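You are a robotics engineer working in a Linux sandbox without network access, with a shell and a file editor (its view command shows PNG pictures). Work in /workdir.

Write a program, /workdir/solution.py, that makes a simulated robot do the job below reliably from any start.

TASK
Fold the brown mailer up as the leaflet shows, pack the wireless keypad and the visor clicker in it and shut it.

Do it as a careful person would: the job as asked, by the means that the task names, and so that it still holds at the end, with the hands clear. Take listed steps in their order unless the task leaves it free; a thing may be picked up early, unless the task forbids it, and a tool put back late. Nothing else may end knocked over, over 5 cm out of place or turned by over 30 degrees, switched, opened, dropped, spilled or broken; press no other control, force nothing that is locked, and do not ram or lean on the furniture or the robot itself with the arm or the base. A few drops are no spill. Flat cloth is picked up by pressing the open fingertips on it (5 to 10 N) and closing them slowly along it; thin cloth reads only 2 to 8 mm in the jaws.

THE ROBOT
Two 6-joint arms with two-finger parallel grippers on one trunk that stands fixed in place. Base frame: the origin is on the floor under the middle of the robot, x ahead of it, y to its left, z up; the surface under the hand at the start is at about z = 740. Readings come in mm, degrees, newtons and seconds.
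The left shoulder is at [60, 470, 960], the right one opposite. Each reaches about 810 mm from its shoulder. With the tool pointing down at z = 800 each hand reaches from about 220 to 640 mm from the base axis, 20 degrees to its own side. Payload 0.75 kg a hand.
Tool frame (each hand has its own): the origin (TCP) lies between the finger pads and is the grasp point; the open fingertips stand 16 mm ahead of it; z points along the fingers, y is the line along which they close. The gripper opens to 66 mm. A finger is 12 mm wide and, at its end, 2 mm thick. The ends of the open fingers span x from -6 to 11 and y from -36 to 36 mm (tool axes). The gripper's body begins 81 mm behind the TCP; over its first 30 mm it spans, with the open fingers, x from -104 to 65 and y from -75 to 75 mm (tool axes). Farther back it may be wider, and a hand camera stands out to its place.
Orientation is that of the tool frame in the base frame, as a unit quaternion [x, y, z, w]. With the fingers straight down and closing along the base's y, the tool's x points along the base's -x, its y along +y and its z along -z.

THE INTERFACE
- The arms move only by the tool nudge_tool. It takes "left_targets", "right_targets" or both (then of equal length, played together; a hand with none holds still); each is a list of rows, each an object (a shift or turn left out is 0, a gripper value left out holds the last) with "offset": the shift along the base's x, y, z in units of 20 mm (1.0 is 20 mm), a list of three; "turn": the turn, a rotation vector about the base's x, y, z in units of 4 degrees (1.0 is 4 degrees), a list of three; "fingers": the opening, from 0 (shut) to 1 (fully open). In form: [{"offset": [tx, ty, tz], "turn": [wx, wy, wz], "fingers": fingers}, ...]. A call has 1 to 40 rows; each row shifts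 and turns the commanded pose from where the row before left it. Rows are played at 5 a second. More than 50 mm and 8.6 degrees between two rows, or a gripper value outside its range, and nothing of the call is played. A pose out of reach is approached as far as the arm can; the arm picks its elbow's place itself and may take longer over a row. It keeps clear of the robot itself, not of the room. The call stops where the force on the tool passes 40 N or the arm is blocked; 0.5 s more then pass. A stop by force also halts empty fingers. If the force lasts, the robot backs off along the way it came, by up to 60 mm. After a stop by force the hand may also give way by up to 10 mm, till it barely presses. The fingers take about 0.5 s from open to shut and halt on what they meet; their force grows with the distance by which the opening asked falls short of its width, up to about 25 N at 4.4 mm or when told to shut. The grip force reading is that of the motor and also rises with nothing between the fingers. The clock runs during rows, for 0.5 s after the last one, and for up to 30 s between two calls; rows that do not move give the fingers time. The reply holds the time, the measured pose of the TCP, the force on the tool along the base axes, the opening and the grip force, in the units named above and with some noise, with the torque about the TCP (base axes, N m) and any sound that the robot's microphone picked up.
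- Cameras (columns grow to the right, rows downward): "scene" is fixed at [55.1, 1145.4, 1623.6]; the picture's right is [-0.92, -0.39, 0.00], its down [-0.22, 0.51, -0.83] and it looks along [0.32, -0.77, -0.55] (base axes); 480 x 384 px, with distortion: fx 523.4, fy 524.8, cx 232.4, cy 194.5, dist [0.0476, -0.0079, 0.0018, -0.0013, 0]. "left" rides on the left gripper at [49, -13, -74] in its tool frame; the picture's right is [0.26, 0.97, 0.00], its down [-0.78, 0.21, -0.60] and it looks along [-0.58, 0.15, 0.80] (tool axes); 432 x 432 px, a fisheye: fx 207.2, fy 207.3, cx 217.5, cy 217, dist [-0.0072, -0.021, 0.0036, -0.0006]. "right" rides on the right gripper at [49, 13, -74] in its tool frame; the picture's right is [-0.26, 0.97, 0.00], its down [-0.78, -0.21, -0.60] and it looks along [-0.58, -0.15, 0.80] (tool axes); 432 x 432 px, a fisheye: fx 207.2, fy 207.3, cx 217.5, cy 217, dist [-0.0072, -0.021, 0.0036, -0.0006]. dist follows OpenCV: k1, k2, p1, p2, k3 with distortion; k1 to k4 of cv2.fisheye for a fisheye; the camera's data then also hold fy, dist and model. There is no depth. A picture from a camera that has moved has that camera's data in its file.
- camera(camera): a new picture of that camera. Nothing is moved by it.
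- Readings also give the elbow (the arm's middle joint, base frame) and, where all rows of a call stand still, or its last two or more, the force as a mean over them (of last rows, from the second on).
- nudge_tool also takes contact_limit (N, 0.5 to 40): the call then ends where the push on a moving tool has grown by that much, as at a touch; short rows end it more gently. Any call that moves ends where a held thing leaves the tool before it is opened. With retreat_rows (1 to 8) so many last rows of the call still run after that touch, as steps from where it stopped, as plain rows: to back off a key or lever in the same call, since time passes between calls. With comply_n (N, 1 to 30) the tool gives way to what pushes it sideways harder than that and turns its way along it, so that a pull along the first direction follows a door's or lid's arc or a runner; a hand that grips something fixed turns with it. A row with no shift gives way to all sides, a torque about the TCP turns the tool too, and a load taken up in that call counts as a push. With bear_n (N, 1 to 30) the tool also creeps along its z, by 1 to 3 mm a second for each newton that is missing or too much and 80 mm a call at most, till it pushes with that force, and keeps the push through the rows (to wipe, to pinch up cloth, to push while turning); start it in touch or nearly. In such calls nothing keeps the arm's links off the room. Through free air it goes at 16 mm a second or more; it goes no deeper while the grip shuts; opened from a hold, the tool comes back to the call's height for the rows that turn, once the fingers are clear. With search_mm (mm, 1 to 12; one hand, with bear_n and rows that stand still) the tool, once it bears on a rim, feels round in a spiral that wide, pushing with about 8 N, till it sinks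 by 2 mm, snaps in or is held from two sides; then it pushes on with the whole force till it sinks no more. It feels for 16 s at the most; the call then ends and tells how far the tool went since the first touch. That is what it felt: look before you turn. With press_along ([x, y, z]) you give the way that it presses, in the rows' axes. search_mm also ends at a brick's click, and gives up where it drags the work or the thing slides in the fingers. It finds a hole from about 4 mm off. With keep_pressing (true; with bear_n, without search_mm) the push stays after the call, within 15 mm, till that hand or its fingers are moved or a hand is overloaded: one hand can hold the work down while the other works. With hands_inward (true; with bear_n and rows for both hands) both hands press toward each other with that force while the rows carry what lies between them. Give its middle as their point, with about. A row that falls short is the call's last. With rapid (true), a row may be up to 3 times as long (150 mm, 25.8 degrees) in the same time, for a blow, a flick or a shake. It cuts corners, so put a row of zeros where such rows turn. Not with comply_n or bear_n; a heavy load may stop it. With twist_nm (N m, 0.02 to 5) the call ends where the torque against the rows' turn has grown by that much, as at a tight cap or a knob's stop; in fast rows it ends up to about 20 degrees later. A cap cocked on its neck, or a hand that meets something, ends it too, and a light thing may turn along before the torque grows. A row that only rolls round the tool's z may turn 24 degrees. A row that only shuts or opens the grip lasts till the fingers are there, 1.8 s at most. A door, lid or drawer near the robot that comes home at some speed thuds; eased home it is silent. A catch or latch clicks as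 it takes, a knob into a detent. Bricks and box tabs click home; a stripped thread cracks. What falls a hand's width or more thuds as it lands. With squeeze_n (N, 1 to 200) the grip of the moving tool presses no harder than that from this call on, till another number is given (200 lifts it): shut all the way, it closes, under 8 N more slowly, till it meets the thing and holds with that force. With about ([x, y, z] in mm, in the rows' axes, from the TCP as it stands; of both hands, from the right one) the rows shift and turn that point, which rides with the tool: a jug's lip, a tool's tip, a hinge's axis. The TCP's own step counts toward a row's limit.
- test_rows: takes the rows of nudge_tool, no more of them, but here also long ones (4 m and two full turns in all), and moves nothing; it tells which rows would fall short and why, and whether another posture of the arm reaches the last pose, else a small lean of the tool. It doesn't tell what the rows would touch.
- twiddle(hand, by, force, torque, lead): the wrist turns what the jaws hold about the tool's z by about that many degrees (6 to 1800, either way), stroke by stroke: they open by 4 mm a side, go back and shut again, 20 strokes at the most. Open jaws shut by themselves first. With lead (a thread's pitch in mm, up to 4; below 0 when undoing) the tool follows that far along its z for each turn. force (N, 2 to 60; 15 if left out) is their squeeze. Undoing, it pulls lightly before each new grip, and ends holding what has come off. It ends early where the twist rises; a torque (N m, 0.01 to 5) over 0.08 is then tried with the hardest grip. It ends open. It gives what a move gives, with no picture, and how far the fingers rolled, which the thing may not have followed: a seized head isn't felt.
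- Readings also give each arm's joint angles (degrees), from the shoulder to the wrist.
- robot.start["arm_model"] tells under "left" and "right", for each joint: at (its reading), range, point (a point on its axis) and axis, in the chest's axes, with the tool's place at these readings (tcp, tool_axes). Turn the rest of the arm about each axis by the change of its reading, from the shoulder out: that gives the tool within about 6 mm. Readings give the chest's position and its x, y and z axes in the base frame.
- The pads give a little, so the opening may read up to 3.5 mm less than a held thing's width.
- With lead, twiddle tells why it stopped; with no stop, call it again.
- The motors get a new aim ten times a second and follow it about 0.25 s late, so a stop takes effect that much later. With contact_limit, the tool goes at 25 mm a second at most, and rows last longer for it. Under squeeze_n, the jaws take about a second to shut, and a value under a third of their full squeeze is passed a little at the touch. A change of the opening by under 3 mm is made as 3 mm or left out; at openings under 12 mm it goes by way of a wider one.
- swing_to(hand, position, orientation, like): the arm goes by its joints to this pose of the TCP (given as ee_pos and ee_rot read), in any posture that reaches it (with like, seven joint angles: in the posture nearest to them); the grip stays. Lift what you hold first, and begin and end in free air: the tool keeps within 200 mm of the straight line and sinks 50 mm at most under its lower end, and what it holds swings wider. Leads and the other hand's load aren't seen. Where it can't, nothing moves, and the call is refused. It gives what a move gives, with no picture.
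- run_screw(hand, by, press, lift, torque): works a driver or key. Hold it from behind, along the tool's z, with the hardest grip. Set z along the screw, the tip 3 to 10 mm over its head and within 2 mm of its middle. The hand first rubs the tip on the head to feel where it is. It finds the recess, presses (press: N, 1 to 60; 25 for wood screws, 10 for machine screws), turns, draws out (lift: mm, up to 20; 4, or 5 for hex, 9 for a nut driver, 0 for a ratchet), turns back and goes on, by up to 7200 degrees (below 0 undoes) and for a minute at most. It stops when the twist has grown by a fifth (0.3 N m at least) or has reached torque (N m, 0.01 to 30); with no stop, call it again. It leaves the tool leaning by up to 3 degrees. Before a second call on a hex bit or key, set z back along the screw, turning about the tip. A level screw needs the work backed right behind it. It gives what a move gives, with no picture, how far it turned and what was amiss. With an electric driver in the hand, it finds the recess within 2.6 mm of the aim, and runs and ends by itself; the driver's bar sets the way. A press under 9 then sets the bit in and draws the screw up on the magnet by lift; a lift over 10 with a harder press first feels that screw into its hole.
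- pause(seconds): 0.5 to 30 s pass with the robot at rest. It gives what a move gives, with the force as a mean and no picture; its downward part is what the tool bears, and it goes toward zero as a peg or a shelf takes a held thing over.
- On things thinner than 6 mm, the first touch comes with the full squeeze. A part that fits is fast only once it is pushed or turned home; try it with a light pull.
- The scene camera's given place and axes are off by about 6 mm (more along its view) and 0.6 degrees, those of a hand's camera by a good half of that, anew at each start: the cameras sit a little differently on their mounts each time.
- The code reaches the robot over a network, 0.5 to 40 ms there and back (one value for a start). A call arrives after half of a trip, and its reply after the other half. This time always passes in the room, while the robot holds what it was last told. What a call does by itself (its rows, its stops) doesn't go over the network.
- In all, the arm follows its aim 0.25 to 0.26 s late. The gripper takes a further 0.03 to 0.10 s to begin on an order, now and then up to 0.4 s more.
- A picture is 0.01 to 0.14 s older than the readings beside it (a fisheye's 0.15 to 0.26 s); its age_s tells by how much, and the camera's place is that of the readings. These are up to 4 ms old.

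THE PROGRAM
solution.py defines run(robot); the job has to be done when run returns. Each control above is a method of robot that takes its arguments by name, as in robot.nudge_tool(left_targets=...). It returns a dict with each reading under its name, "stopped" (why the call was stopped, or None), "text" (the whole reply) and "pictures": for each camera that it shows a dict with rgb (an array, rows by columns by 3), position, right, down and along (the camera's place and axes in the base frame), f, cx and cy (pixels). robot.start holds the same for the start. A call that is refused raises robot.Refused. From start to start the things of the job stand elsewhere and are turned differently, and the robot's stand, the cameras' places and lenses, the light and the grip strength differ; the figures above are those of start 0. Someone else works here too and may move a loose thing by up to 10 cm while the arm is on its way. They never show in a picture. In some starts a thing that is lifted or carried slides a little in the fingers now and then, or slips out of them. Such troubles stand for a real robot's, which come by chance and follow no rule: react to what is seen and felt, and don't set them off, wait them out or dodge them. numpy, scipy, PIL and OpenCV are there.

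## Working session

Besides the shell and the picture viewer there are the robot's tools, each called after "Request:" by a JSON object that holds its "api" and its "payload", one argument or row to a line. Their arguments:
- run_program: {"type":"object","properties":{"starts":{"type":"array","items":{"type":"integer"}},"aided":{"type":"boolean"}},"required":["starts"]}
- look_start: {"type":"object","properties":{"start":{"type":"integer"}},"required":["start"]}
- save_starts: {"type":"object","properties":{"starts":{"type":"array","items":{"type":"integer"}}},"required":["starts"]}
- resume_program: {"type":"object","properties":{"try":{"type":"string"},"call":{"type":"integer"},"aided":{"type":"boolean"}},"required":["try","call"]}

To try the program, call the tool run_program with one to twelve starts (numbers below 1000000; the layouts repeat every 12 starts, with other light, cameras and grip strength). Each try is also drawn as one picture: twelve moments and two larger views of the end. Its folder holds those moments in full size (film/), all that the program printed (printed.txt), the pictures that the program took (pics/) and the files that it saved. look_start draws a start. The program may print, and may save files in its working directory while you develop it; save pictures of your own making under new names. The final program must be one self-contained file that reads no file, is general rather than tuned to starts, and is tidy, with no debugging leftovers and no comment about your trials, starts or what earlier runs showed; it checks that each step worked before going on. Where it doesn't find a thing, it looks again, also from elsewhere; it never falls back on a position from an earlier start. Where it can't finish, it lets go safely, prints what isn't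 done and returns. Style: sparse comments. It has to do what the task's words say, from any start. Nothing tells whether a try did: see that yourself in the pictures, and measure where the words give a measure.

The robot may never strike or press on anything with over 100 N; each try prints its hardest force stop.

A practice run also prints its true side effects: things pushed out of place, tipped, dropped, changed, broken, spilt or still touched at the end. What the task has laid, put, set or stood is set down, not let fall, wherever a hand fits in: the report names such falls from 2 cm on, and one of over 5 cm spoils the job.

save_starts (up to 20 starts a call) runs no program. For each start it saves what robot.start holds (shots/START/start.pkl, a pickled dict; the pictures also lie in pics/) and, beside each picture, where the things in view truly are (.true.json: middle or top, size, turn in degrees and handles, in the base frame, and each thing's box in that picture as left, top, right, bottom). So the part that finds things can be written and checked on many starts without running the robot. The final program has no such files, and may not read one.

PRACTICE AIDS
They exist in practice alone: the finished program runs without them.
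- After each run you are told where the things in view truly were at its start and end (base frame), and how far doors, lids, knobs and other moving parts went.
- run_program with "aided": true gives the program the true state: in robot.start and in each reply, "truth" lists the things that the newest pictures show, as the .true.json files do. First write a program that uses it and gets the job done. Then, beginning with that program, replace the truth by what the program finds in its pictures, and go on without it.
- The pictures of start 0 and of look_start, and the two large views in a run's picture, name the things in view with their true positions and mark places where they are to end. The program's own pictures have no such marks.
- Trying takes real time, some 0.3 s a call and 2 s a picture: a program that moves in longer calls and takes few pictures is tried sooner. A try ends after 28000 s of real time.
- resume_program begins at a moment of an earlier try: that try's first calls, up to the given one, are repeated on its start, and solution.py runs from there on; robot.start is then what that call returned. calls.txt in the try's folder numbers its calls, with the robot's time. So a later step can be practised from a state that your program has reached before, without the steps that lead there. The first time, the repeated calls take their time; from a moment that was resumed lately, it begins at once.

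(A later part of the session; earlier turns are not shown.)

```bash
cd /workdir && cat src/g_world.py src/h_touch.py src/i_find.py
```

```text
# ---------------------------------------------------- moving in free air

PLATE_X, PLATE_Z = 188.0, 850.0
PARK = np.array([25, 5, 95, 0, 75, 25.0])


class World:
    """What is known of the table top, and ways through it."""

    def __init__(self, hands):
        self.hands = hands
        self.M, self.angles = None, {}
        self.obstacles = {}
        self.contents = {}  # the packed items' poses in the mailer's frame

    def frames(self, **more):
        return unfold(self.M, {**self.angles, **more})

    def room(self, hand, other=None):
        """A function that gives the clearance of a posture from the furniture and the other arm."""
        arm, mate = self.hands[hand], self.hands[OTHER[hand]]
        fixed = list(self.obstacles.values()) + (arm_parts(mate, mate.goal) if other is None else other)
        fixed += [(BLOCKS[name], self.M @ place) for name, place in self.contents.items()]
        points = surface(fixed)

        def clearance(parts):
            P = surface(parts)
            plate = np.maximum(P[:, 0] - PLATE_X, P[:, 2] - PLATE_Z).min()
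            return min(plate, surface(parts[2:])[:, 2].min() - TABLE, gap_to(parts, points), gap_to(fixed, P))

        return clearance

    def route(self, hand, q, margin):
        """Postures that lead to one through free air, or None. Two trees of them grow till they meet."""
        arm, room, card = self.hands[hand], self.room(hand), card_points(self.frames())

        def clearance(q):
            parts = arm_parts(arm, q)
            return min(room(parts), gap_to(parts, card), surface(parts[:2])[:, 2].min() - TABLE)

        def apart(a, b):
            return np.abs((b - a) * (9, 9, 7, 3, 4, 2)).sum()

        def free(a, b):
            n = int(apart(a, b) / 14) + 1
            for t in sorted(np.arange(1, n + 1) / n, key=lambda t: (t * 8) % 1):
                p = a + t * (b - a)
                if clearance(p) < min([margin] + [gap - 2 + 0.15 * apart(p, end) for end, gap in ends]):
                    return False
            return True

        def near(q):
            T = arm.pose_at(q)
            way = rng.uniform(0, 90) * UP - rng.uniform(0, 70) * T[:3, 2] + rng.normal(0, min(tries * 1.5, 45), 3)
            return arm.solve(shifted(T, way * rng.choice((0.4, 1))))

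        start, rng = arm.goal, np.random.default_rng(0)
        ends = [(end, clearance(end)) for end in (start, q)]
        if free(start, q):
            return [q]
        forth, back = [[start]], [[q]]
        for tries in range(160):
            mine, theirs = (forth, back) if tries % 2 == 0 else (back, forth)
            branch = mine[rng.integers(len(mine))]
            via = near(branch[-1])
            if via is not None and tries > 12 and rng.random() < 0.4:
                via += rng.random() * (PARK - via) * (1, 1, 1, 1, 1, 0)
            if via is not None and free(branch[-1], via):
                mine.append(branch + [via])
                link = next((other for other in theirs[:1] + theirs[:0:-1][:5] if free(via, other[-1])), None)
                if link:
                    return (mine[-1] + link[::-1] if mine is forth else link + mine[-1][::-1])[1:]
        return None

    def travel(self, hand, q, margin=14.0):
        arm = self.hands[hand]
        route = self.route(hand, q, margin) or self.route(hand, q, 7.0) or self.route(hand, q, 1.0)
        if not route:
            raise Trouble(f"the {hand} hand finds no free way")
        self.hands.run({hand: [p for a, b in zip([arm.goal] + route, route) for p in self.hands.arc(hand, b, a)]})
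        if arm.lost:
            self.hands.swing(hand, q)


# ------------------------------------------------------ touching the card
# Strokes are planned in the mailer's frame as if the right hand worked and the left one held.

PRELOAD = 16.0


def finger_tip(R, opening, way):
    """The pad's end of the finger that stands farthest along a way."""
    return TIP + (0, opening / 2 * np.sign(R[:, 1] @ way), 0)


def arc_point(crease, way, angle, r):
    return np.asarray(crease, float) + r * (cos(angle) * np.asarray(way, float) + sin(angle) * UP)


def row_at(table, u):
    return [np.interp(u, np.arange(len(table)), column) for column in table.T]


class Folder(World):
    """Reaching for the card, holding it and pushing it."""

    worker, holder = "right", "left"
    FAST = False  # DEV

    def employ(self, hand):
        self.worker, self.holder = hand, OTHER[hand]

    @property
    def frame(self):
        return self.M @ np.diag([SIDE[self.worker], 1, 1, 1])

    def placed(self, T):
        return self.frame @ T @ np.diag([1, SIDE[self.worker], 1, 1])

    def planned(self, T):
        return inv(self.frame) @ T @ np.diag([1, SIDE[self.worker], 1, 1])

    def named(self, name):
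        side, _, rest = name.partition(" ")
        return OTHER[side] + " " + rest if rest and self.worker == "left" else name

    def mirrored(self, angles):
        return {self.named(name): angle for name, angle in angles.items()}

    def angle(self, name):
        return self.angles.get(self.named(name), 0.0)

    def rate(self, hand, steps, opening=0.0, touch=(), room=None):
        """The least clearance along steps of (pose, crease angles); the fingers may meet the touched panels."""
        arm, room, worst, last = self.hands[hand], room or self.room(hand), FAR, None
        touch = [self.named(name) for name in touch]
        path = [arm.solve(self.placed(T), 3) for T, _ in steps]
        for q, (_, angles) in zip(path, steps):
            if q is None or last is not None and np.abs(q - last).max() > 170:
                return -np.inf
            parts, frames, last = arm_parts(arm, q, opening), self.frames(**self.mirrored(angles)), q
            worst = min(worst, room(parts), gap_to(parts[:2], card_points(frames, touch)) + 3,
                        gap_to(parts[2:7], card_points(frames)) - 3, q[4], 1.5 * (163 - q[2]), 3 * (q[2] - 17))
        return worst

    def choose(self, hand, options, plan, opening=0.0, touch=(), enough=3.0):
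        """The first option whose plan leaves enough room, or else the roomiest."""
        room, best, most = self.room(hand), None, -7.0
        for option in options:
            gap = self.rate(hand, plan(*option), opening, touch, room)
            if gap > most:
                best, most = option, gap
            if gap >= enough:
                break
        if best is None:
            raise Trouble(f"the {hand} hand has no room")
        if best != options[0] or most < enough: print('  choose', hand, best, round(most, 1))  # DEV
        return best

    def reach(self, hand, T, back, opening=0.0):
        """Brings a hand exactly to a pose, from a little way back."""
        H = self.hands
        if H[hand].opening != opening:
            if H.grip(hand, opening) > opening + 1.7 and not opening:
                raise Trouble(f"the {hand} hand has caught something")
        self.travel(hand, H.joint_path(hand, [self.placed(shifted(T, back))])[0])
        H.move(hand, self.placed(T), 8)
        H.settle(hand)

    def go(self, hand, poses, step=8.0, forces=None, openings=None, brace=0.0):
        """Moves through poses, with a force exerted and an opening at each. The other hand may brace against it."""
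        H, path, extras = self.hands, [], [np.r_[self.hands[hand].push, self.hands[hand].opening]]
        for i, T in enumerate(poses):
            line = H.line(hand, self.placed(T), step, path[-1] if path else None)
            path += line
            extra = np.r_[self.frame[:3, :3] @ (np.zeros(3) if forces is None else forces[i]),
                          H[hand].opening if openings is None else openings[i]]
            extras += list(np.linspace(extras[-1], extra, len(line) + 1)[1:])
        extras = np.array(extras[1:])
        paths, pushes, mate = {hand: H.joint_path(hand, path)}, {hand: extras[:, :3]}, H[OTHER[hand]]
        if brace:
            paths[mate.hand], pushes[mate.hand] = [mate.goal] * len(path), mate.push * UP - brace * extras[:, :3] * (1, 1, 0)
        H.run(paths, 1, pushes, openings={hand: extras[:, 3]})

    def trace(self, hand, poses, openings=None, most=16.0):
        """Moves through poses one by one, pushing as hard as it takes to keep up with them."""
        arm = self.hands[hand]
        force = self.frame[:3, :3].T @ arm.push
        for i, T in enumerate(poses):
            for _ in range(3):
                arm.goal, arm.way = arm.q, np.zeros(6)
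                self.go(hand, [T], 20, [force], openings and [openings[i]])
                miss = at(arm.target, TIP) - at(arm.T, TIP)
                force = force + 0.6 * self.frame[:3, :3].T @ arm.stiffness() @ miss
                force *= min(1, most / (norm(force) + 1e-9))
                if norm(miss) < 3.5:
                    break
            if _ == 2: print('   trace', i, self.frame[:3, :3].T @ miss, force)  # DEV

    def bear(self, hand, T, newtons, back=(0, 0, 30)):
        """Sets the shut fingers on something and presses down."""
        self.reach(hand, shifted(T, 5 * UP), back)
        if not self.hands.touch(hand):
            raise Trouble(f"the {hand} hand does not feel what it is to press")
        self.hands.press(hand, newtons, True)

    def hold(self, x, y, tilt, toward, roll, newtons=19, shifts=((0, 0),)):
        """Holds the mailer down by its floor."""
        def plan(shift, *stance):
            return [(tip_against(np.array([x + shift[0], y + shift[1], CARD]), -UP, lean(*stance)), {})]

        options = stances(shifts, (tilt, tilt + 5, tilt - 5), (toward, toward - 10, toward + 10), (roll, roll - 15, roll + 15))
        self.bear(self.holder, plan(*self.choose(self.holder, options, plan, 0.0, ["floor"]))[0][0], newtons)

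    def let_go(self, hand):
        self.hands.press(hand, 0)
        self.hands.move(hand, shifted(self.hands[hand].target, 25 * UP), 8)

    def park(self, *hands):
        for hand in sorted(hands, key=lambda h: self.hands[h].push.any()):
            if self.hands[hand].push.any():
                self.let_go(hand)
            if np.abs(self.hands[hand].goal - PARK).max() > 1:
                self.travel(hand, PARK)

    def fingertip(self, hand, way):
        T = self.planned(self.hands[hand].T)
        return at(T, finger_tip(T[:3, :3], self.hands[hand].opening, way))

    def hook(self, crease, way, length, top, stance):
        """Lifts a flap off the table by the friction of a finger's pad on its edge, and lets it go again."""
        H, hand, way = self.hands, self.worker, np.asarray(way, float)
        self.reach(hand, hook_pose(crease, way, stance, 0, length + 3, 7), 35 * UP, 66.0)
        down = 6 * UP * H.touch(hand, most=14)
        z = max(self.fingertip(hand, way)[2], -4)
        self.go(hand, [hook_pose(crease, way, stance, 0, r, z) for r in (length + 1, length - 2)], 2,
                [-down - 3 * way, -down - (PRELOAD + 2) * way], brace=0.55)
        r = np.clip((self.fingertip(hand, way) - crease) @ way, length - 6, length + 2)
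        angles = np.r_[0, 1.5, 3, np.linspace(6, top, 8)] if not self.FAST else np.r_[0, 3, np.linspace(9, top, 5)]
        self.go(hand, [hook_pose(crease, way, stance, a, r, z) for a in angles], 14 if self.FAST else 6,
                [arc_point(0, way, a, -PRELOAD * min(1, 1.5 - a / 50)) + arc_point(0, way, a + 90, a / 18) for a in angles], brace=0.65)
        p = self.fingertip(hand, way) - crease; print(f'  hook z {z:.1f} in {r - length:.1f} up {np.hypot(p @ way, p[2] - z) - length:.1f}', down[2], 'fast' * self.FAST)  # DEV
        self.go(hand, [hook_pose(crease, way, stance, top, length + 7, z), hook_pose(crease, way, stance, 30, length + 26, z, 10)], brace=1.0)


FINGERS = surface([(Solid(*FINGER.slices, step=2.0), T) for _, T in hand_parts(np.eye(4), 0)[:2]])


def behind(angles, name, xy, R):
    """The pose in which the shut fingers, their tip at a place of the blank, meet a panel's outer face."""
    F = unfold(np.eye(4), angles)[name]
    T = tip_at(at(F, (*xy, 0)), R)
    P = at(inv(F) @ T, FINGERS)
    return shifted(T, -F[:3, 2] * P[depth_in(PANELS[name][3], P[:, :2]) > 0, 2].max(initial=0))


def behind_edge(angle, length, pitch, depth):
    """The angle and radius of a fingertip whose face, at a pitch, bears on a flap's edge."""
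    slant = min(angle + pitch, 90)
    r, lag = length - 3 - depth * sin(slant), depth * cos(slant) + CARD / 2
    return angle - heading((r, lag)), np.hypot(r, lag)


def shove_pose(crease, way, stance, angle, length, pitch=14.0, depth=14.0, opening=66.0):
    """The open hand with its outer finger behind a flap's edge."""
    return hook_pose(crease, way, stance, *behind_edge(angle, length, pitch, depth), CARD / 2, pitch, opening)


def hook_pose(crease, way, stance, angle, r, z=0.0, pitch=None, opening=66.0):
    """The open hand with its outer fingertip on an arc round a crease. A stance is a lean along the crease and a roll."""
    sideways, roll = stance
    pitch = 9 + 0.35 * min(angle, 32) if pitch is None else pitch
    R = turn(np.cross(UP, way) * pitch) @ turn(np.multiply(way, sideways)) @ lean(0, heading(np.negative(way)), roll)
    return tip_at(arc_point(crease, way, angle, r) + z * UP, R, finger_tip(R, opening, way))


# The back wall's angle: the fork's slope against it, its slant toward the lid and how far its roll trails.
FORK = np.array([(0, 30, 0, 0), (10, 30, 0, 9), (20, 27, 0, 6), (40, 20, 8, 5), (60, 10, 14, 5), (70, 3, 18, 2),
                 (85, -6, 21, 0), (105, -8, 22, 3), (112, -8, 23, 7), (132, -13, 28, 33)], float)


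def fork_pose(angle, opening=66.0, x=74.0, r=45.0):
    """The right hand, coming from the side, with one finger under the back wall."""
    slope, slant, trail = [np.interp(angle, FORK[:, 0], column) for column in FORK.T[1:]]
    along, face, across = [arc_point(0, (0, 1, 0), angle + a, 1) for a in (0, 90, 90 - trail)]
    R = aim(-cos(slope) * (sin(slant) * along + (cos(slant), 0, 0)) - sin(slope) * face, across)
    return tip_at(r * along - CARD / 2 * face + (x, HALF_Y, CARD / 2), R, finger_tip(R, opening, -face))


SIDE_CREASES = ("right outer", "right top", "right inner")

# The side wall's three creases, the tool's tilt, and the room left behind the outer wall.
RAISE = np.array([(0, 2, 10, 30), (15, 6, 25, 30), (45, 6, 25, 33), (70, 6, 25, 36), (90, 6, 25, 40)], float)
CURL = np.array([(50, 2, 18, 48), (90, 4, 22, 45), (91, 14, 32, 42), (90, 45, 35, 38), (75, 70, 35, 34)], float)
ROLL = np.array([(50, 42, 18, 14, 40), (68, 55, 30, 14, 22), (88, 75, 32, 12, 1), (90, 86, 36, 6, -3),
                 (90, 88, 48, 0, -3), (90, 90, 56, -5, 1)], float)


def side_angles(row):
    return dict(zip(SIDE_CREASES, row))


def inner_face(row):
    return arc_point(0, (1, 0, 0), sum(row[:3]) + 90, 1)


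def curl_pose(rise, top, inner, tilt, r=None, slant=0.0, roll=90.0, y=0.0):
    """The shut hand with its leading finger on the inner wall: on its face at a radius, or else behind its edge."""
    F, R = unfold(np.eye(4), side_angles((rise, top, inner)))["right inner"], rot(1, tilt) @ rot(0, slant) @ lean(0, 180, roll)
    out = R[:, 1] * np.sign(R[0, 1])
    if r:
        lead = at(F, (156.3 + r, y, 0))
    else:
        lead = arc_point(at(F, (156.3, y, CARD / 2)), (1, 0, 0), *behind_edge(rise + top + inner, 58.7, tilt - 21, 13))
    lead += out * 2 * (out @ F[:3, 2] < 0)
    lead[2] = max(lead[2], 5)
    return tip_at(lead, R)


def roll_pose(rise, top, inner, tilt, slack, r=48.0, slant=12.0, y=-8.0):
    """The pose and opening with one finger on the inner wall and the other behind the outer one."""
    T, F = curl_pose(rise, top, inner, tilt, r, slant, -90, y), unfold(np.eye(4), side_angles([rise]))["right outer"]
    out = T[:3, 1] * np.sign(T[0, 1])
    opening = np.clip((F[:3, 3] - at(T, TIP)) @ F[:3, 2] / min(out @ F[:3, 2], -0.01) + slack, 0, 64)
    return shifted(T, out * opening / 2), opening


def ear_press_pose(back, R, r=40.0):
    """The shut fingers lying across the sloping edge of the far back ear."""
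    edge = at(unfold(np.eye(4), {"back": back, "left back ear": 88})["left back ear"], (-85 - r, 132 - 0.625 * r, CARD / 2))
    return tip_at(edge + 5.5 * UP, R, TIP - (0, 0, 12))


# ------------------------------------------------ finding things on the table

CELL = 4.0
GRID_X, GRID_Y = np.arange(40, 1100, CELL), np.arange(-720, 900, CELL)
GRID = np.stack(np.meshgrid(GRID_X, GRID_Y, [TABLE], indexing="ij"), -1)[:, :, 0]
LEAFLET = Solid((0, -210, 210, -97, 97), (265, -210, 210, -3, 3), step=20.0)
ROUND_LEAFLET = Solid((0, -218, 218, -105, 105), (273, -218, 218, -9, 9), step=20.0)

# Size, and the print on the top face as patches of (x, y, width, length, grey).
ITEMS = {"clicker": ((40, 72, 17), [(0, 0, 39, 71, 0.25), (0, 21.5, 27, 12.5, 0.9), (0, 5, 27, 12.5, 0.9), (0, -23, 26, 4, 0.55)]),
         "keypad": ((46, 114, 18), [(0, 0, 46, 114, 1.0), (0, -39, 35, 12, 0.42)]
                    + [(x, y, 10, 11, 0.48) for x in (-12.5, 0, 12.5) for y in (26.5, 11.5, -3.5, -18.5)])}


def from_above(view, layer, points, dark=0.36):
    """A layer of a picture at points in the room, and where the picture shows them."""
    pixels = view.project(points)
    steep = unit(view.T[:3, 3] - points)[..., 2] > 0.3
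    return view.sample(layer, pixels), view.inside(pixels, 6) & steep & (view.sample(view.light, pixels) > dark * view.white)


def patch(x, y, radius, cell, z=0.0):
    steps = np.arange(-radius, radius + 0.1, cell)
    return np.stack(np.meshgrid(x + steps, y + steps, [TABLE + z], indexing="ij"), -1)[:, :, 0]


def correlate(image, kernel):
    return cv2.filter2D(image.astype(np.float32), -1, kernel.astype(np.float32), borderType=cv2.BORDER_CONSTANT)


def middle_value(layers, seen):
    """The median over the pictures that show each point, and how many do."""
    count = np.sum(seen, 0)
    ranked = np.sort(np.where(seen, layers, 1e6), 0)
    low, high = [np.take_along_axis(ranked, np.maximum(k, 0)[None], 0)[0] for k in ((count - 1) // 2, count // 2)]
    return (low + high) / 2 * (count > 0), count


def guess_blank(view):
    """The place at which the flat blank best covers what is brown in a picture."""
    warm, seen = from_above(view, view.warm, GRID[::2, ::2])
    brown = np.where(seen, np.clip((warm - np.percentile(warm[seen], 30)) / 0.06 - 1, -1, 1), 0)
    best = (-np.inf, None)
    for yaw in range(-180, 180, 5):
        shape = np.zeros((81, 81), np.uint8)
        for _, _, _, outline in PANELS.values():
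            cv2.fillConvexPoly(shape, (outline @ rot(2, yaw)[:2, :2].T / (2 * CELL) + 40.5)[:, ::-1].astype(int), 1)
        kernel = 1.7 * shape - 0.7 * cv2.dilate(shape, np.ones((7, 7)))
        score = correlate(brown, kernel) * (norm(GRID[::2, ::2, :2], axis=2) < 650)
        i, j = np.unravel_index(score.argmax(), score.shape)
        best = max(best, (score[i, j] / np.abs(kernel).sum(), (GRID_X[2 * i], GRID_Y[2 * j], yaw)))
    return best


def off_blank(M, points):
    """How far points lie outside the flat blank."""
    xy = at(inv(M), points)[..., :2]
    return -np.max([depth_in(outline, xy) for _, _, _, outline in PANELS.values()], 0)


def find_table(views, M):
    """The outline of the table top, and the place of the leaflet that takes a bite out of it."""
    away, tints, seens = off_blank(M, GRID), [], []
    for view in views:
        tint, seen = from_above(view, np.log(view.smooth + 5) @ np.float32([1, -1.5, 0.5]), GRID)
        ring = seen & (away > 12) & (away < 60)
        if ring.sum() > 200:
            tints.append(tint - np.median(tint[ring]))
            seens.append(seen)
    tint, count = middle_value(tints, seens)
    free = cv2.morphologyEx(((np.abs(tint) < 0.026) & (count > 0)).astype(np.uint8), cv2.MORPH_OPEN, np.ones((5, 5)))
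    labels = cv2.connectedComponents(free)[1]
    free = np.isin(labels, labels[(away < 30) & (labels > 0)])
    corners = GRID[free][:, :2]
    outline = corners[ConvexHull(corners).vertices]
    free |= away < 10
    bite = ~free & (depth_in(outline, GRID[..., :2]) > 12)
    best, window = (-np.inf, None), patch(0, 0, 260, CELL)
    for yaw in np.arange(-180, 0, 1.5):
        out = (np.abs(window @ rot(2, yaw))[..., :2] - LEAFLET.high[:2]).max(-1)
        score = correlate(bite, out < 0) + correlate(free, np.where(out < 0, -1.0, out < 20))
        i, j = np.unravel_index(score.argmax(), score.shape)
        best = max(best, (score[i, j], (GRID_X[i], GRID_Y[j], yaw)))
    return outline, on_table(*best[1])


def printed(name, xy, blur):
    """The grey of an item's top face, and of the table round it."""
    grey = np.full(xy.shape[:-1], 0.6)
    for x, y, w, h, tone in ITEMS[name][1]:
        share = np.clip(0.5 - (np.abs(xy - (x, y)) - (w / 2, h / 2)) / (2 * blur), 0, 1).prod(-1)
        grey += share * (tone - grey)
    return grey


def likeness(name, view, place, cell=1.5):
    """How well a picture shows an item's top face at a place (x, y, yaw, height)."""
    w, h, _ = ITEMS[name][0]
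    P = np.stack(np.meshgrid(np.arange(-w / 2, w / 2 + 0.1, cell), np.arange(-h / 2, h / 2 + 0.1, cell), [place[3]]), -1)[:, :, 0]
    light, seen = from_above(view, view.light, at(on_table(*place[:3]), P), 0)
    return np.corrcoef(light.ravel(), printed(name, P[..., :2], 1.8).ravel())[0, 1] if seen.all() and light.std() > 1 else 0.0


def seek_item(name, views, points):
    """The best matches for an item, either way round, in a grid of points at the height of its top."""
    cell, (w, h, _) = points[1, 0, 0] - points[0, 0, 0], ITEMS[name][0]
    layers, seens = zip(*[from_above(view, view.light / view.white, points, 0.12) for view in views])
    light, count = middle_value(layers, seens)
    found, window = [], patch(0, 0, 72, cell)
    for yaw in range(-180, 180, 8):
        xy = (window @ rot(2, yaw))[..., :2]
        mask = (np.abs(xy) < (w / 2 + 6, h / 2 + 6)).all(-1)
        kernel = printed(name, xy, cell)
        kernel = unit(((kernel - kernel[mask].mean()) * mask).ravel()).reshape(mask.shape)
        spread = correlate(light ** 2, mask) - correlate(light, mask) ** 2 / mask.sum()
        score = correlate(light, kernel) / np.sqrt(np.abs(spread) + 1e-3 * mask.sum()) * (count > 0)
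        i, j = np.unravel_index(score.argmax(), score.shape)
        found.append((score[i, j], (*points[i, j, :2], yaw)))
    best = max(found)[1]
    return best, max(f for f in found if abs(wrap(f[1][2] - best[2])) > 90)[1]


def find_item(name, views, around=None, radius=150, raised=0.0):
    """An item's place (x, y, yaw) on the table, or None."""
    z, fits = ITEMS[name][0][2] + raised, []
    for first in seek_item(name, views, GRID + z * UP if around is None else patch(*around[:2], radius, 2.5, z)):
        scores = np.array([likeness(name, view, (*first, z), 3) for view in views])
        best = [views[k] for k in np.argsort(-scores)[:3] if scores[k] >= min(0.8 * scores.max(), scores.max())]
        fits.append(minimize(lambda x: -np.mean([likeness(name, view, (*x, z)) for view in best]), first, method="Nelder-Mead",
                             options={"initial_simplex": first + 3 * np.tri(4, 3, -1), "xatol": 0.2, "fatol": 0.002}))
    fit = min(fits, key=lambda fit: fit.fun)
    print('item', name, fit.x, [float(round(-f.fun, 2)) for f in fits])  # DEV
    return fit.x if -fit.fun > (0.55 if raised else 0.72) else None
```

```bash
cd /workdir && cat src/j_look.py src/k_move.py
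```

```text
# ---------------------------------------------------------- keeping track

SURVEY = np.array([(55, 8, 74, 0, 92, 55), (42, 0, 85, 0, 58, 25), (30, -3, 90, 0, 80, 30), (5, -3, 90, 0, 80, 5)], float)
BLOCKS = {name: Solid((0, -w / 2, w / 2, -l / 2, l / 2), (h, -w / 2, w / 2, -l / 2, l / 2), step=8.0)
          for name, ((w, l, h), _) in ITEMS.items()}


def showing_blank(views, place):
    """Those views whose cameras can be located against the flat blank."""
    frames, good = unfold(on_table(*place), {}), []
    for view in views:
        believed = view.T
        count, share = locate_camera(view, frames)
        view.T = believed
        good += [view] * bool(count > 90 and share > 0.6)
    return good


class Watcher(Folder):
    """Finding the things and following the mailer's shape."""

    table, scene = None, None

    def look_round(self, shift=0.0):
        H, views = self.hands, []
        for q in SURVEY - (shift, 0, 0, 0, 0, shift):
            H.run({h: H.arc(h, q) for h in HANDS}, 2)
            views += [H.look(h) for h in HANDS]
        return views

    def calibrate_on(self, views, place):
        place, residual = calibrate(self.hands, showing_blank(views, place), place)
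        for view in views:
            view.T = self.hands.camera_pose(view, self.hands[view.camera].error)
        self.M = on_table(*place)
        self.table, leaflet = find_table(views, self.M)
        self.obstacles["leaflet"] = ROUND_LEAFLET, leaflet
        return place, residual

    def survey(self):
        """Finds the blank, the table, the leaflet and the items, and calibrates the arms on the blank."""
        H = self.hands
        for h in HANDS:
            H.swing(h, np.r_[min(H[h].angles[0], 50), SURVEY[-1, 1:5], min(H[h].angles[5], 50)])
        for shift in (0, 8, 25):
            views = self.look_round(shift)
            guesses = sorted(map(guess_blank, views[:6]), reverse=True)
            place = next((place for _, place in guesses if len(showing_blank(views, place)) >= 3), None)
            if place is None:
                continue
            place, _ = self.calibrate_on(views, place)
            for h in HANDS:
                room = self.room(h)
                for q in viewpoints(H[h], self.M, 9, lambda q: room(arm_parts(H[h], q)) > 24):
                    self.travel(h, q, 22)
                    H.send({h: [H[h].told]}, 1)
                    views.append(H.look(h))
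                self.travel(h, PARK, 22)
            place, residual = self.calibrate_on(views, place)
            print('calibrated', place, round(residual, 2), len(views))  # DEV
            if residual < 0.55 and len(showing_blank(views[8:], place)) >= 11:
                for name in ITEMS:
                    self.note(name, find_item(name, views))
                return
        raise Trouble("the flat mailer is not to be seen")

    def note(self, name, place):
        self.obstacles.pop(name, None)
        if place is not None:
            self.obstacles[name] = BLOCKS[name], on_table(*place)

    def whereabouts(self, name):
        """Where an item was last seen; if it is lost, it is sought all over the table."""
        for shift in (0, 20):
            if name not in self.obstacles:
                for h in HANDS:
                    self.travel(h, SURVEY[-1])
                self.note(name, find_item(name, self.look_round(shift)))
        if name not in self.obstacles:
            raise Trouble(f"the {name} is not to be seen")
        return self.obstacles[name][1]

    def views(self):
        views = [self.hands.look(h) for h in HANDS]
        if self.scene is not None:
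            views.append(self.hands.look("scene"))
            views[-1].T = self.scene
        return views

    def see_blank(self):
        """Finds the flat blank anew, and the scene camera's place by it."""
        self.scene = None
        views = self.views()
        fits = [fit_mailer(views, self.M, {}, reaches=(20, 12, 6, 3, 2))]
        if fits[0][2] < 0.6:
            fits += [fit_mailer(views, on_table(*guess_blank(view)[1]), {}, reaches=(20, 12, 6, 3, 2)) for view in views]
        self.M, _, share = max(fits, key=lambda fit: fit[2])
        if share < 0.4:
            raise Trouble("the flat mailer is not to be seen")
        scene = self.hands.look("scene")
        count, share = locate_camera(scene, self.frames(), 12)
        self.scene = scene.T if count > 120 and share > 0.55 else None
        print('blank', self.M[:2, 3], round(heading(self.M[:, 0]), 1), 'scene', count, round(share, 2))  # DEV

    def see(self, *free):
        self.M, self.angles, _ = fit_mailer(self.views(), self.M, self.angles, [self.named(name) for name in free])


# ------------------------------------------- moving the blank and the items

SPOT = np.array([388.0, -22.0, -91.0])  # where both arms reach all of the blank's flaps
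OUTLINE = RIM_POINT[::3]
SLIDE_POINTS = (125, 0), (70, -10), (112, 85), (100, 178), (40, 175)
BARE_SPOT = {"clicker": -11.0, "keypad": 42.0}  # where, along its top, an item has no keys
BACK_HOOK = (104, HALF_Y, 0), (0, 1, 0), 58, 44, (0, -90)
FRONT_HOOK = (-22, -HALF_Y, 0), (0, -1, 0), 61, 58, (0, -90)
SIDE_HOOK = (153, 0, 0), (1, 0, 0), 62, 50, (0, 90)


def low_hand_points():
    """Where the hands come close to the table while they fold."""
    poses = [fork_pose(0, 66, x, 44) for x in (150, 110, 72)]
    poses += [hook_pose(crease, way, stance, 0, length + 12) for crease, way, length, _, stance in (BACK_HOOK, FRONT_HOOK, SIDE_HOOK)]
    P = np.vstack([surface(hand_parts(T, 66)) for T in poses])
    P = P[P[:, 2] < 27] * (1, 1, 0)
    return np.vstack([P, P[np.abs(P[:, 1]) < 50] * (-1, 1, 1)])


def outward(hand, point, tilt, swivel=0.0, roll=0.0):
    """The tool, leaning away from its shoulder."""
    return lean(tilt, heading(point - shoulder(hand)) + swivel * SIDE[hand], roll * SIDE[hand])


def grip_pose(name, flip, pitch, cant=0.0, along=0.0, depth=11.0):
    """The tool across an item's width, in the item's frame."""
    R = rot(1, cant) @ rot(2, 90 + flip) @ DOWN @ rot(1, pitch)
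    return tip_at(rot(2, flip) @ (0, along, ITEMS[name][0][2] - depth), R)


class Mover(Watcher):
    """Making room to work."""

    def on_top(self, points):
        return depth_in(self.table, points[..., :2])

    def work_spot(self):
        """The place near the ideal one that is best for the leaflet and the table's edges."""
        leaflet = self.obstacles["leaflet"][1]
        elbowroom = np.array([(x, 135, 110) for x in range(-330, 331, 30)])
        crease, way, length, top, stance = BACK_HOOK
        farthest = hook_pose(crease, way, stance, top, length + 7)

        def cost(shift):
            M = on_table(*(SPOT + shift))
            card, hands = LEAFLET.gap(leaflet, at(M, OUTLINE)), LEAFLET.gap(leaflet, at(M, elbowroom))
            walls = self.on_top(at(M, [(-84, 0, 0), (84, 0, 0), (0, -40, 0)])).min()
            fork = self.on_top(at(M, (150, 100, 0)))
            q = self.hands["right"].solve(M @ farthest)
            elbow = 0 if q is None else q[2]
            short = np.maximum([(20 - card) / 4, (10 - hands) / 18, (45 - walls) / 15, (30 - fork) / 15, (36 - elbow) / 5], 0)
            return (short ** 2).sum() + (np.divide(shift, (13, 28, 2.5)) ** 2).sum()

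        return on_table(*(SPOT + min(product(range(-18, 15, 4), range(-24, 43, 6), (-4, -2, 0, 2)), key=cost)))

    def slide_path(self, target):
        """Places of the blank on its way to a target, clear of the leaflet and well on the table."""
        leaflet, ts = self.obstacles["leaflet"][1], np.linspace(0, 1, 17)

        def path(bulge):
            return [shifted(between(self.M, target, t), sin(180 * t) * bulge) for t in ts]

        def cost(bulge):
            places = path(bulge)[1:-1]
            gap = min(LEAFLET.gap(leaflet, at(M, OUTLINE)) for M in places)
            support = min(self.on_top(at(M, (0, 30, 0))) for M in places)
            return norm(bulge) + 8 * max(15 - gap, 0) + 3 * max(60 - support, 0)

        return path(min((rot(2, a) @ (r, 0, 0) for r in (0, 20, 40, 70) for a in range(0, 360, 45)), key=cost))

    def slide(self, path):
        """Drags the flat blank with a fingertip of each hand."""
        H, places, offers = self.hands, path[::4], {}
        self.employ("right")
        for h in HANDS:
            room, offers[h] = self.room(h, []), []
            for xy, tilt, swivel, roll in stances(SLIDE_POINTS, (20, 33, 45), (0, 35), (0, 30, -30)):
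                point = np.array([SIDE[h] * xy[0], xy[1], CARD])
                R = outward(h, at(places[2], point), tilt, swivel, roll)
                poses = [tip_against(at(M, point), -UP, R) for M in places]
                if min(self.on_top(at(M, point)) for M in places) > 15 and all(H[h].solve(T, 5) is not None for T in poses):
                    parts = [arm_parts(H[h], H[h].solve(T), 0) for T in poses]
                    if min(map(room, parts)) > 8 and abs(R[2, 1]) < 0.5:
                        offers[h].append((point, R, parts))
        for pair in stances(*[range(len(offers[h])) for h in HANDS]):
            (a, _, left), (b, _, right) = grips = [offers[h][i] for h, i in zip(HANDS, pair)]
            if norm(a - b) > 160 and all(gap_between(A, B) > 20 for A, B in zip(left, right)):
                break
        else:
            raise Trouble("the hands cannot slide the mailer")
        print('slide', a, b, pair)  # DEV
        for h, (point, R, _) in zip(HANDS, grips):
            self.bear(h, self.planned(tip_against(at(self.M, point), -UP, R)), 15)
        start = {h: H[h].target for h in HANDS}
        steps = [between(A, B, t) for A, B in zip(path, path[1:]) for t in (0.5, 1)]
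        tips = {h: np.array([at(M @ inv(self.M) @ start[h], TIP) for M in [self.M] + steps]) for h in HANDS}
        H.run({h: H.joint_path(h, [tip_at(tip, start[h][:3, :3]) for tip in tips[h][1:]]) for h in HANDS}, 2,
              {h: 6 * unit(np.diff(tips[h], axis=0)) - 15 * UP for h in HANDS})
        print('  slid', [at(H[h].T, TIP) - tips[h][-1] for h in HANDS])  # DEV
        self.M = path[-1]
        for h in HANDS:
            self.let_go(h)
        self.park(*HANDS)

    def make_room(self):
        """Brings the blank to where it can be folded, setting aside what lies in the way."""
        target = self.work_spot()
        print('spot', target[:2, 3], round(heading(target[:, 0]), 1))  # DEV
        for tries in range(8):
            self.see_blank()
            miss = inv(target) @ self.M
            there = max(norm(miss[:2, 3]) / 7, abs(heading(miss[:, 0])) / 2) < max(1, tries / 2.5)
            path = [self.M] if there else self.slide_path(target)
            if not self.clear(path):
                if there:
                    return
                self.slide(path)
        raise Trouble("the mailer cannot be brought within reach")

    def clear(self, path):
        """Sets aside the items that the blank or the hands would meet. Returns whether there were any."""
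        busy = np.vstack([card_points(unfold(M, {}))[::2] for M in path] + [at(path[-1], low_hand_points())])
        busy[:, 2], views, moved = TABLE + 5, [self.hands.look(h) for h in HANDS], False
        for name in ITEMS:
            place = find_item(name, views, self.whereabouts(name)[:2, 3])
            if place is not None:
                self.note(name, place)
            if BLOCKS[name].gap(self.whereabouts(name), busy) < 9:
                self.set_aside(name, busy)
                moved = True
        return moved

    def grips(self, name, place, hand, shapes):
        """The ways in which a hand can take an item that lies at a place."""
        arm, room, card = self.hands[hand], self.room(hand), card_points(self.frames())
        for shape in shapes:
            T = place @ grip_pose(name, *shape)
            q, above = arm.solve(T, 5), arm.solve(shifted(T, 65 * UP), 4)
            if q is not None and above is not None and q[2] > 20:
                parts = arm_parts(arm, q, 66)
                if min(room(parts), gap_to(parts[2:], card), gap_to(parts[:2], card)) > 3:
                    yield shape

    def pick(self, name, hand, shapes):
        """Lifts an item off the table. Returns the shape of the grip."""
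        H, width = self.hands, ITEMS[name][0][0]
        for _ in range(8):
            place = self.whereabouts(name)
            del self.obstacles[name]
            shape = next(self.grips(name, place, hand, shapes), None)
            self.obstacles[name] = BLOCKS[name], place
            if shape is None:
                self.draw_near(name, hand)
                continue
            H.grip(hand, 66.0)
            self.travel(hand, H[hand].solve(shifted(place @ grip_pose(name, *shape), 65 * UP)))
            H.settle(hand, 3.0, 2)
            self.note(name, find_item(name, [H.look(hand)], place[:2, 3]))
            now = self.obstacles.get(name, (None, None))[1]
            if now is None or norm((now - place)[:2, 3]) > 12 or abs(heading((inv(place) @ now)[:, 0])) > 8:
                continue
            T = now @ grip_pose(name, *shape)
            H.move(hand, shifted(T, 22 * UP))
            H.settle(hand, 1.5, 3)
            H.move(hand, T, 6)
            H.settle(hand, 1.5, 2)
            H.grip(hand, 0.0)
            H.move(hand, shifted(T, 12 * UP), 6)
            if abs(H[hand].width + 1.5 - width) < 4.5:
                H[hand].load = [(self.obstacles.pop(name)[0], inv(grip_pose(name, shape[0], shape[1], 0, *shape[3:])))]
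                return shape
            H.move(hand, T, 6)
            H.grip(hand, 66.0)
            H.move(hand, shifted(T, 50 * UP))
        raise Trouble(f"the {name} cannot be picked up")

    def carry(self, hand, name, T):
        """Takes a held item to a pose of the tool. Returns whether it is still held."""
        H = self.hands
        H.move(hand, shifted(H[hand].target, 25 * UP), 8)
        self.travel(hand, H.joint_path(hand, [T])[0])
        if H.grip(hand, 0.0) < ITEMS[name][0][0] - 8:
            H[hand].load = []
        return bool(H[hand].load)

    def set_aside(self, name, busy):
        H, start = self.hands, self.whereabouts(name)
        hand = min(HANDS, key=lambda h: norm(start[:3, 3] - shoulder(h)))
        shape = self.pick(name, hand, stances((0, 180), (0, 12, -12, 24, -24), (0, 8, -8)))
        block, others = BLOCKS[name], surface(list(self.obstacles.values()))
        busy, spots = np.vstack([busy, card_points(self.frames())]), []
        for x, y, yaw in product(range(230, 680, 12), range(-500, 600, 12), range(0, 180, 30)):
            place = on_table(x, y, yaw)
            if norm(place[:2, 3] - shoulder(hand)[:2]) < 560 and self.on_top(place[:3, 3]) > 32:
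                gap = min(block.gap(place, busy[norm(busy - place[:3, 3], axis=1) < 95]), block.gap(place, others) - 10)
                if gap > 9:
                    overhang = max(-self.on_top(at(place, block.points)).min(), -20)
                    spots.append((norm(place[:2, 3] - start[:2, 3]) - 9 * gap + 5 * overhang, (x, y, yaw)))
        shapes = [(flip, shape[1], 0) for flip in (0, 180)]
        spot, shape = next(((spot, shape) for _, spot in sorted(spots) for shape in self.bare_grips(name, on_table(*spot), hand, shapes)),
                           (None, shape))
        T = H[hand].target if spot is None else on_table(*spot) @ grip_pose(name, *shape)
        print('aside', name, spot, shape)  # DEV
        if spot is None or self.carry(hand, name, shifted(T, 30 * UP)):
            H.move(hand, shifted(T, 5 * UP), 6)
            H.touch(hand)
            self.release(hand, 66.0)
            H.move(hand, shifted(T, 50 * UP))
            self.note(name, spot)
        self.park(hand)

    def bare_grips(self, name, place, hand, shapes):
        load, self.hands[hand].load = self.hands[hand].load, []
        found = list(self.grips(name, place, hand, shapes))
        self.hands[hand].load = load
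        return found

    def release(self, hand, opening):
        self.hands.press(hand, 0)
        self.hands.grip(hand, opening)
        self.hands[hand].load = []

    def draw_near(self, name, hand):
        """Drags an item by its top to where a hand can take it."""
        H, place, block = self.hands, self.whereabouts(name), BLOCKS[name]
        point, start = at(place, (0, BARE_SPOT[name], block.high[2])), place[:3, 3]
        del self.obstacles[name]
        things = np.vstack([surface(list(self.obstacles.values())), card_points(self.frames())])
        shapes = stances((0, 180), (0, 12, -12))
        for r, way in product(range(40, 260, 20), range(0, 360, 15)):
            step = rot(2, way) @ (r, 0, 0)
            if (self.on_top(start + step) > 45 and all(block.gap(shifted(place, t * step), things) > 12 for t in (0.3, 0.6, 1))
                    and all(any(self.grips(name, shifted(place, t * step) @ pose(R=rot(2, a)), hand, shapes)) for t, a in ((0.8, 0), (1, 15), (1, -15)))):
                break
        else:
            raise Trouble(f"the {name} is out of reach")

        def plan(*stance):
            return [(self.planned(tip_against(point + t * step, -UP, outward(hand, point, *stance))), {}) for t in (0, 0.5, 1)]

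        first, _, last = plan(*self.choose(hand, stances((30, 42, 54, 62), (0, 25, -25), (0, 25, -25)), plan, enough=12))
        print('draw', name, step)  # DEV
        self.bear(hand, first[0], 5)
        H.move(hand, shifted(H[hand].target, step), 8)
        self.let_go(hand)
        self.obstacles[name] = block, shifted(place, step)
```

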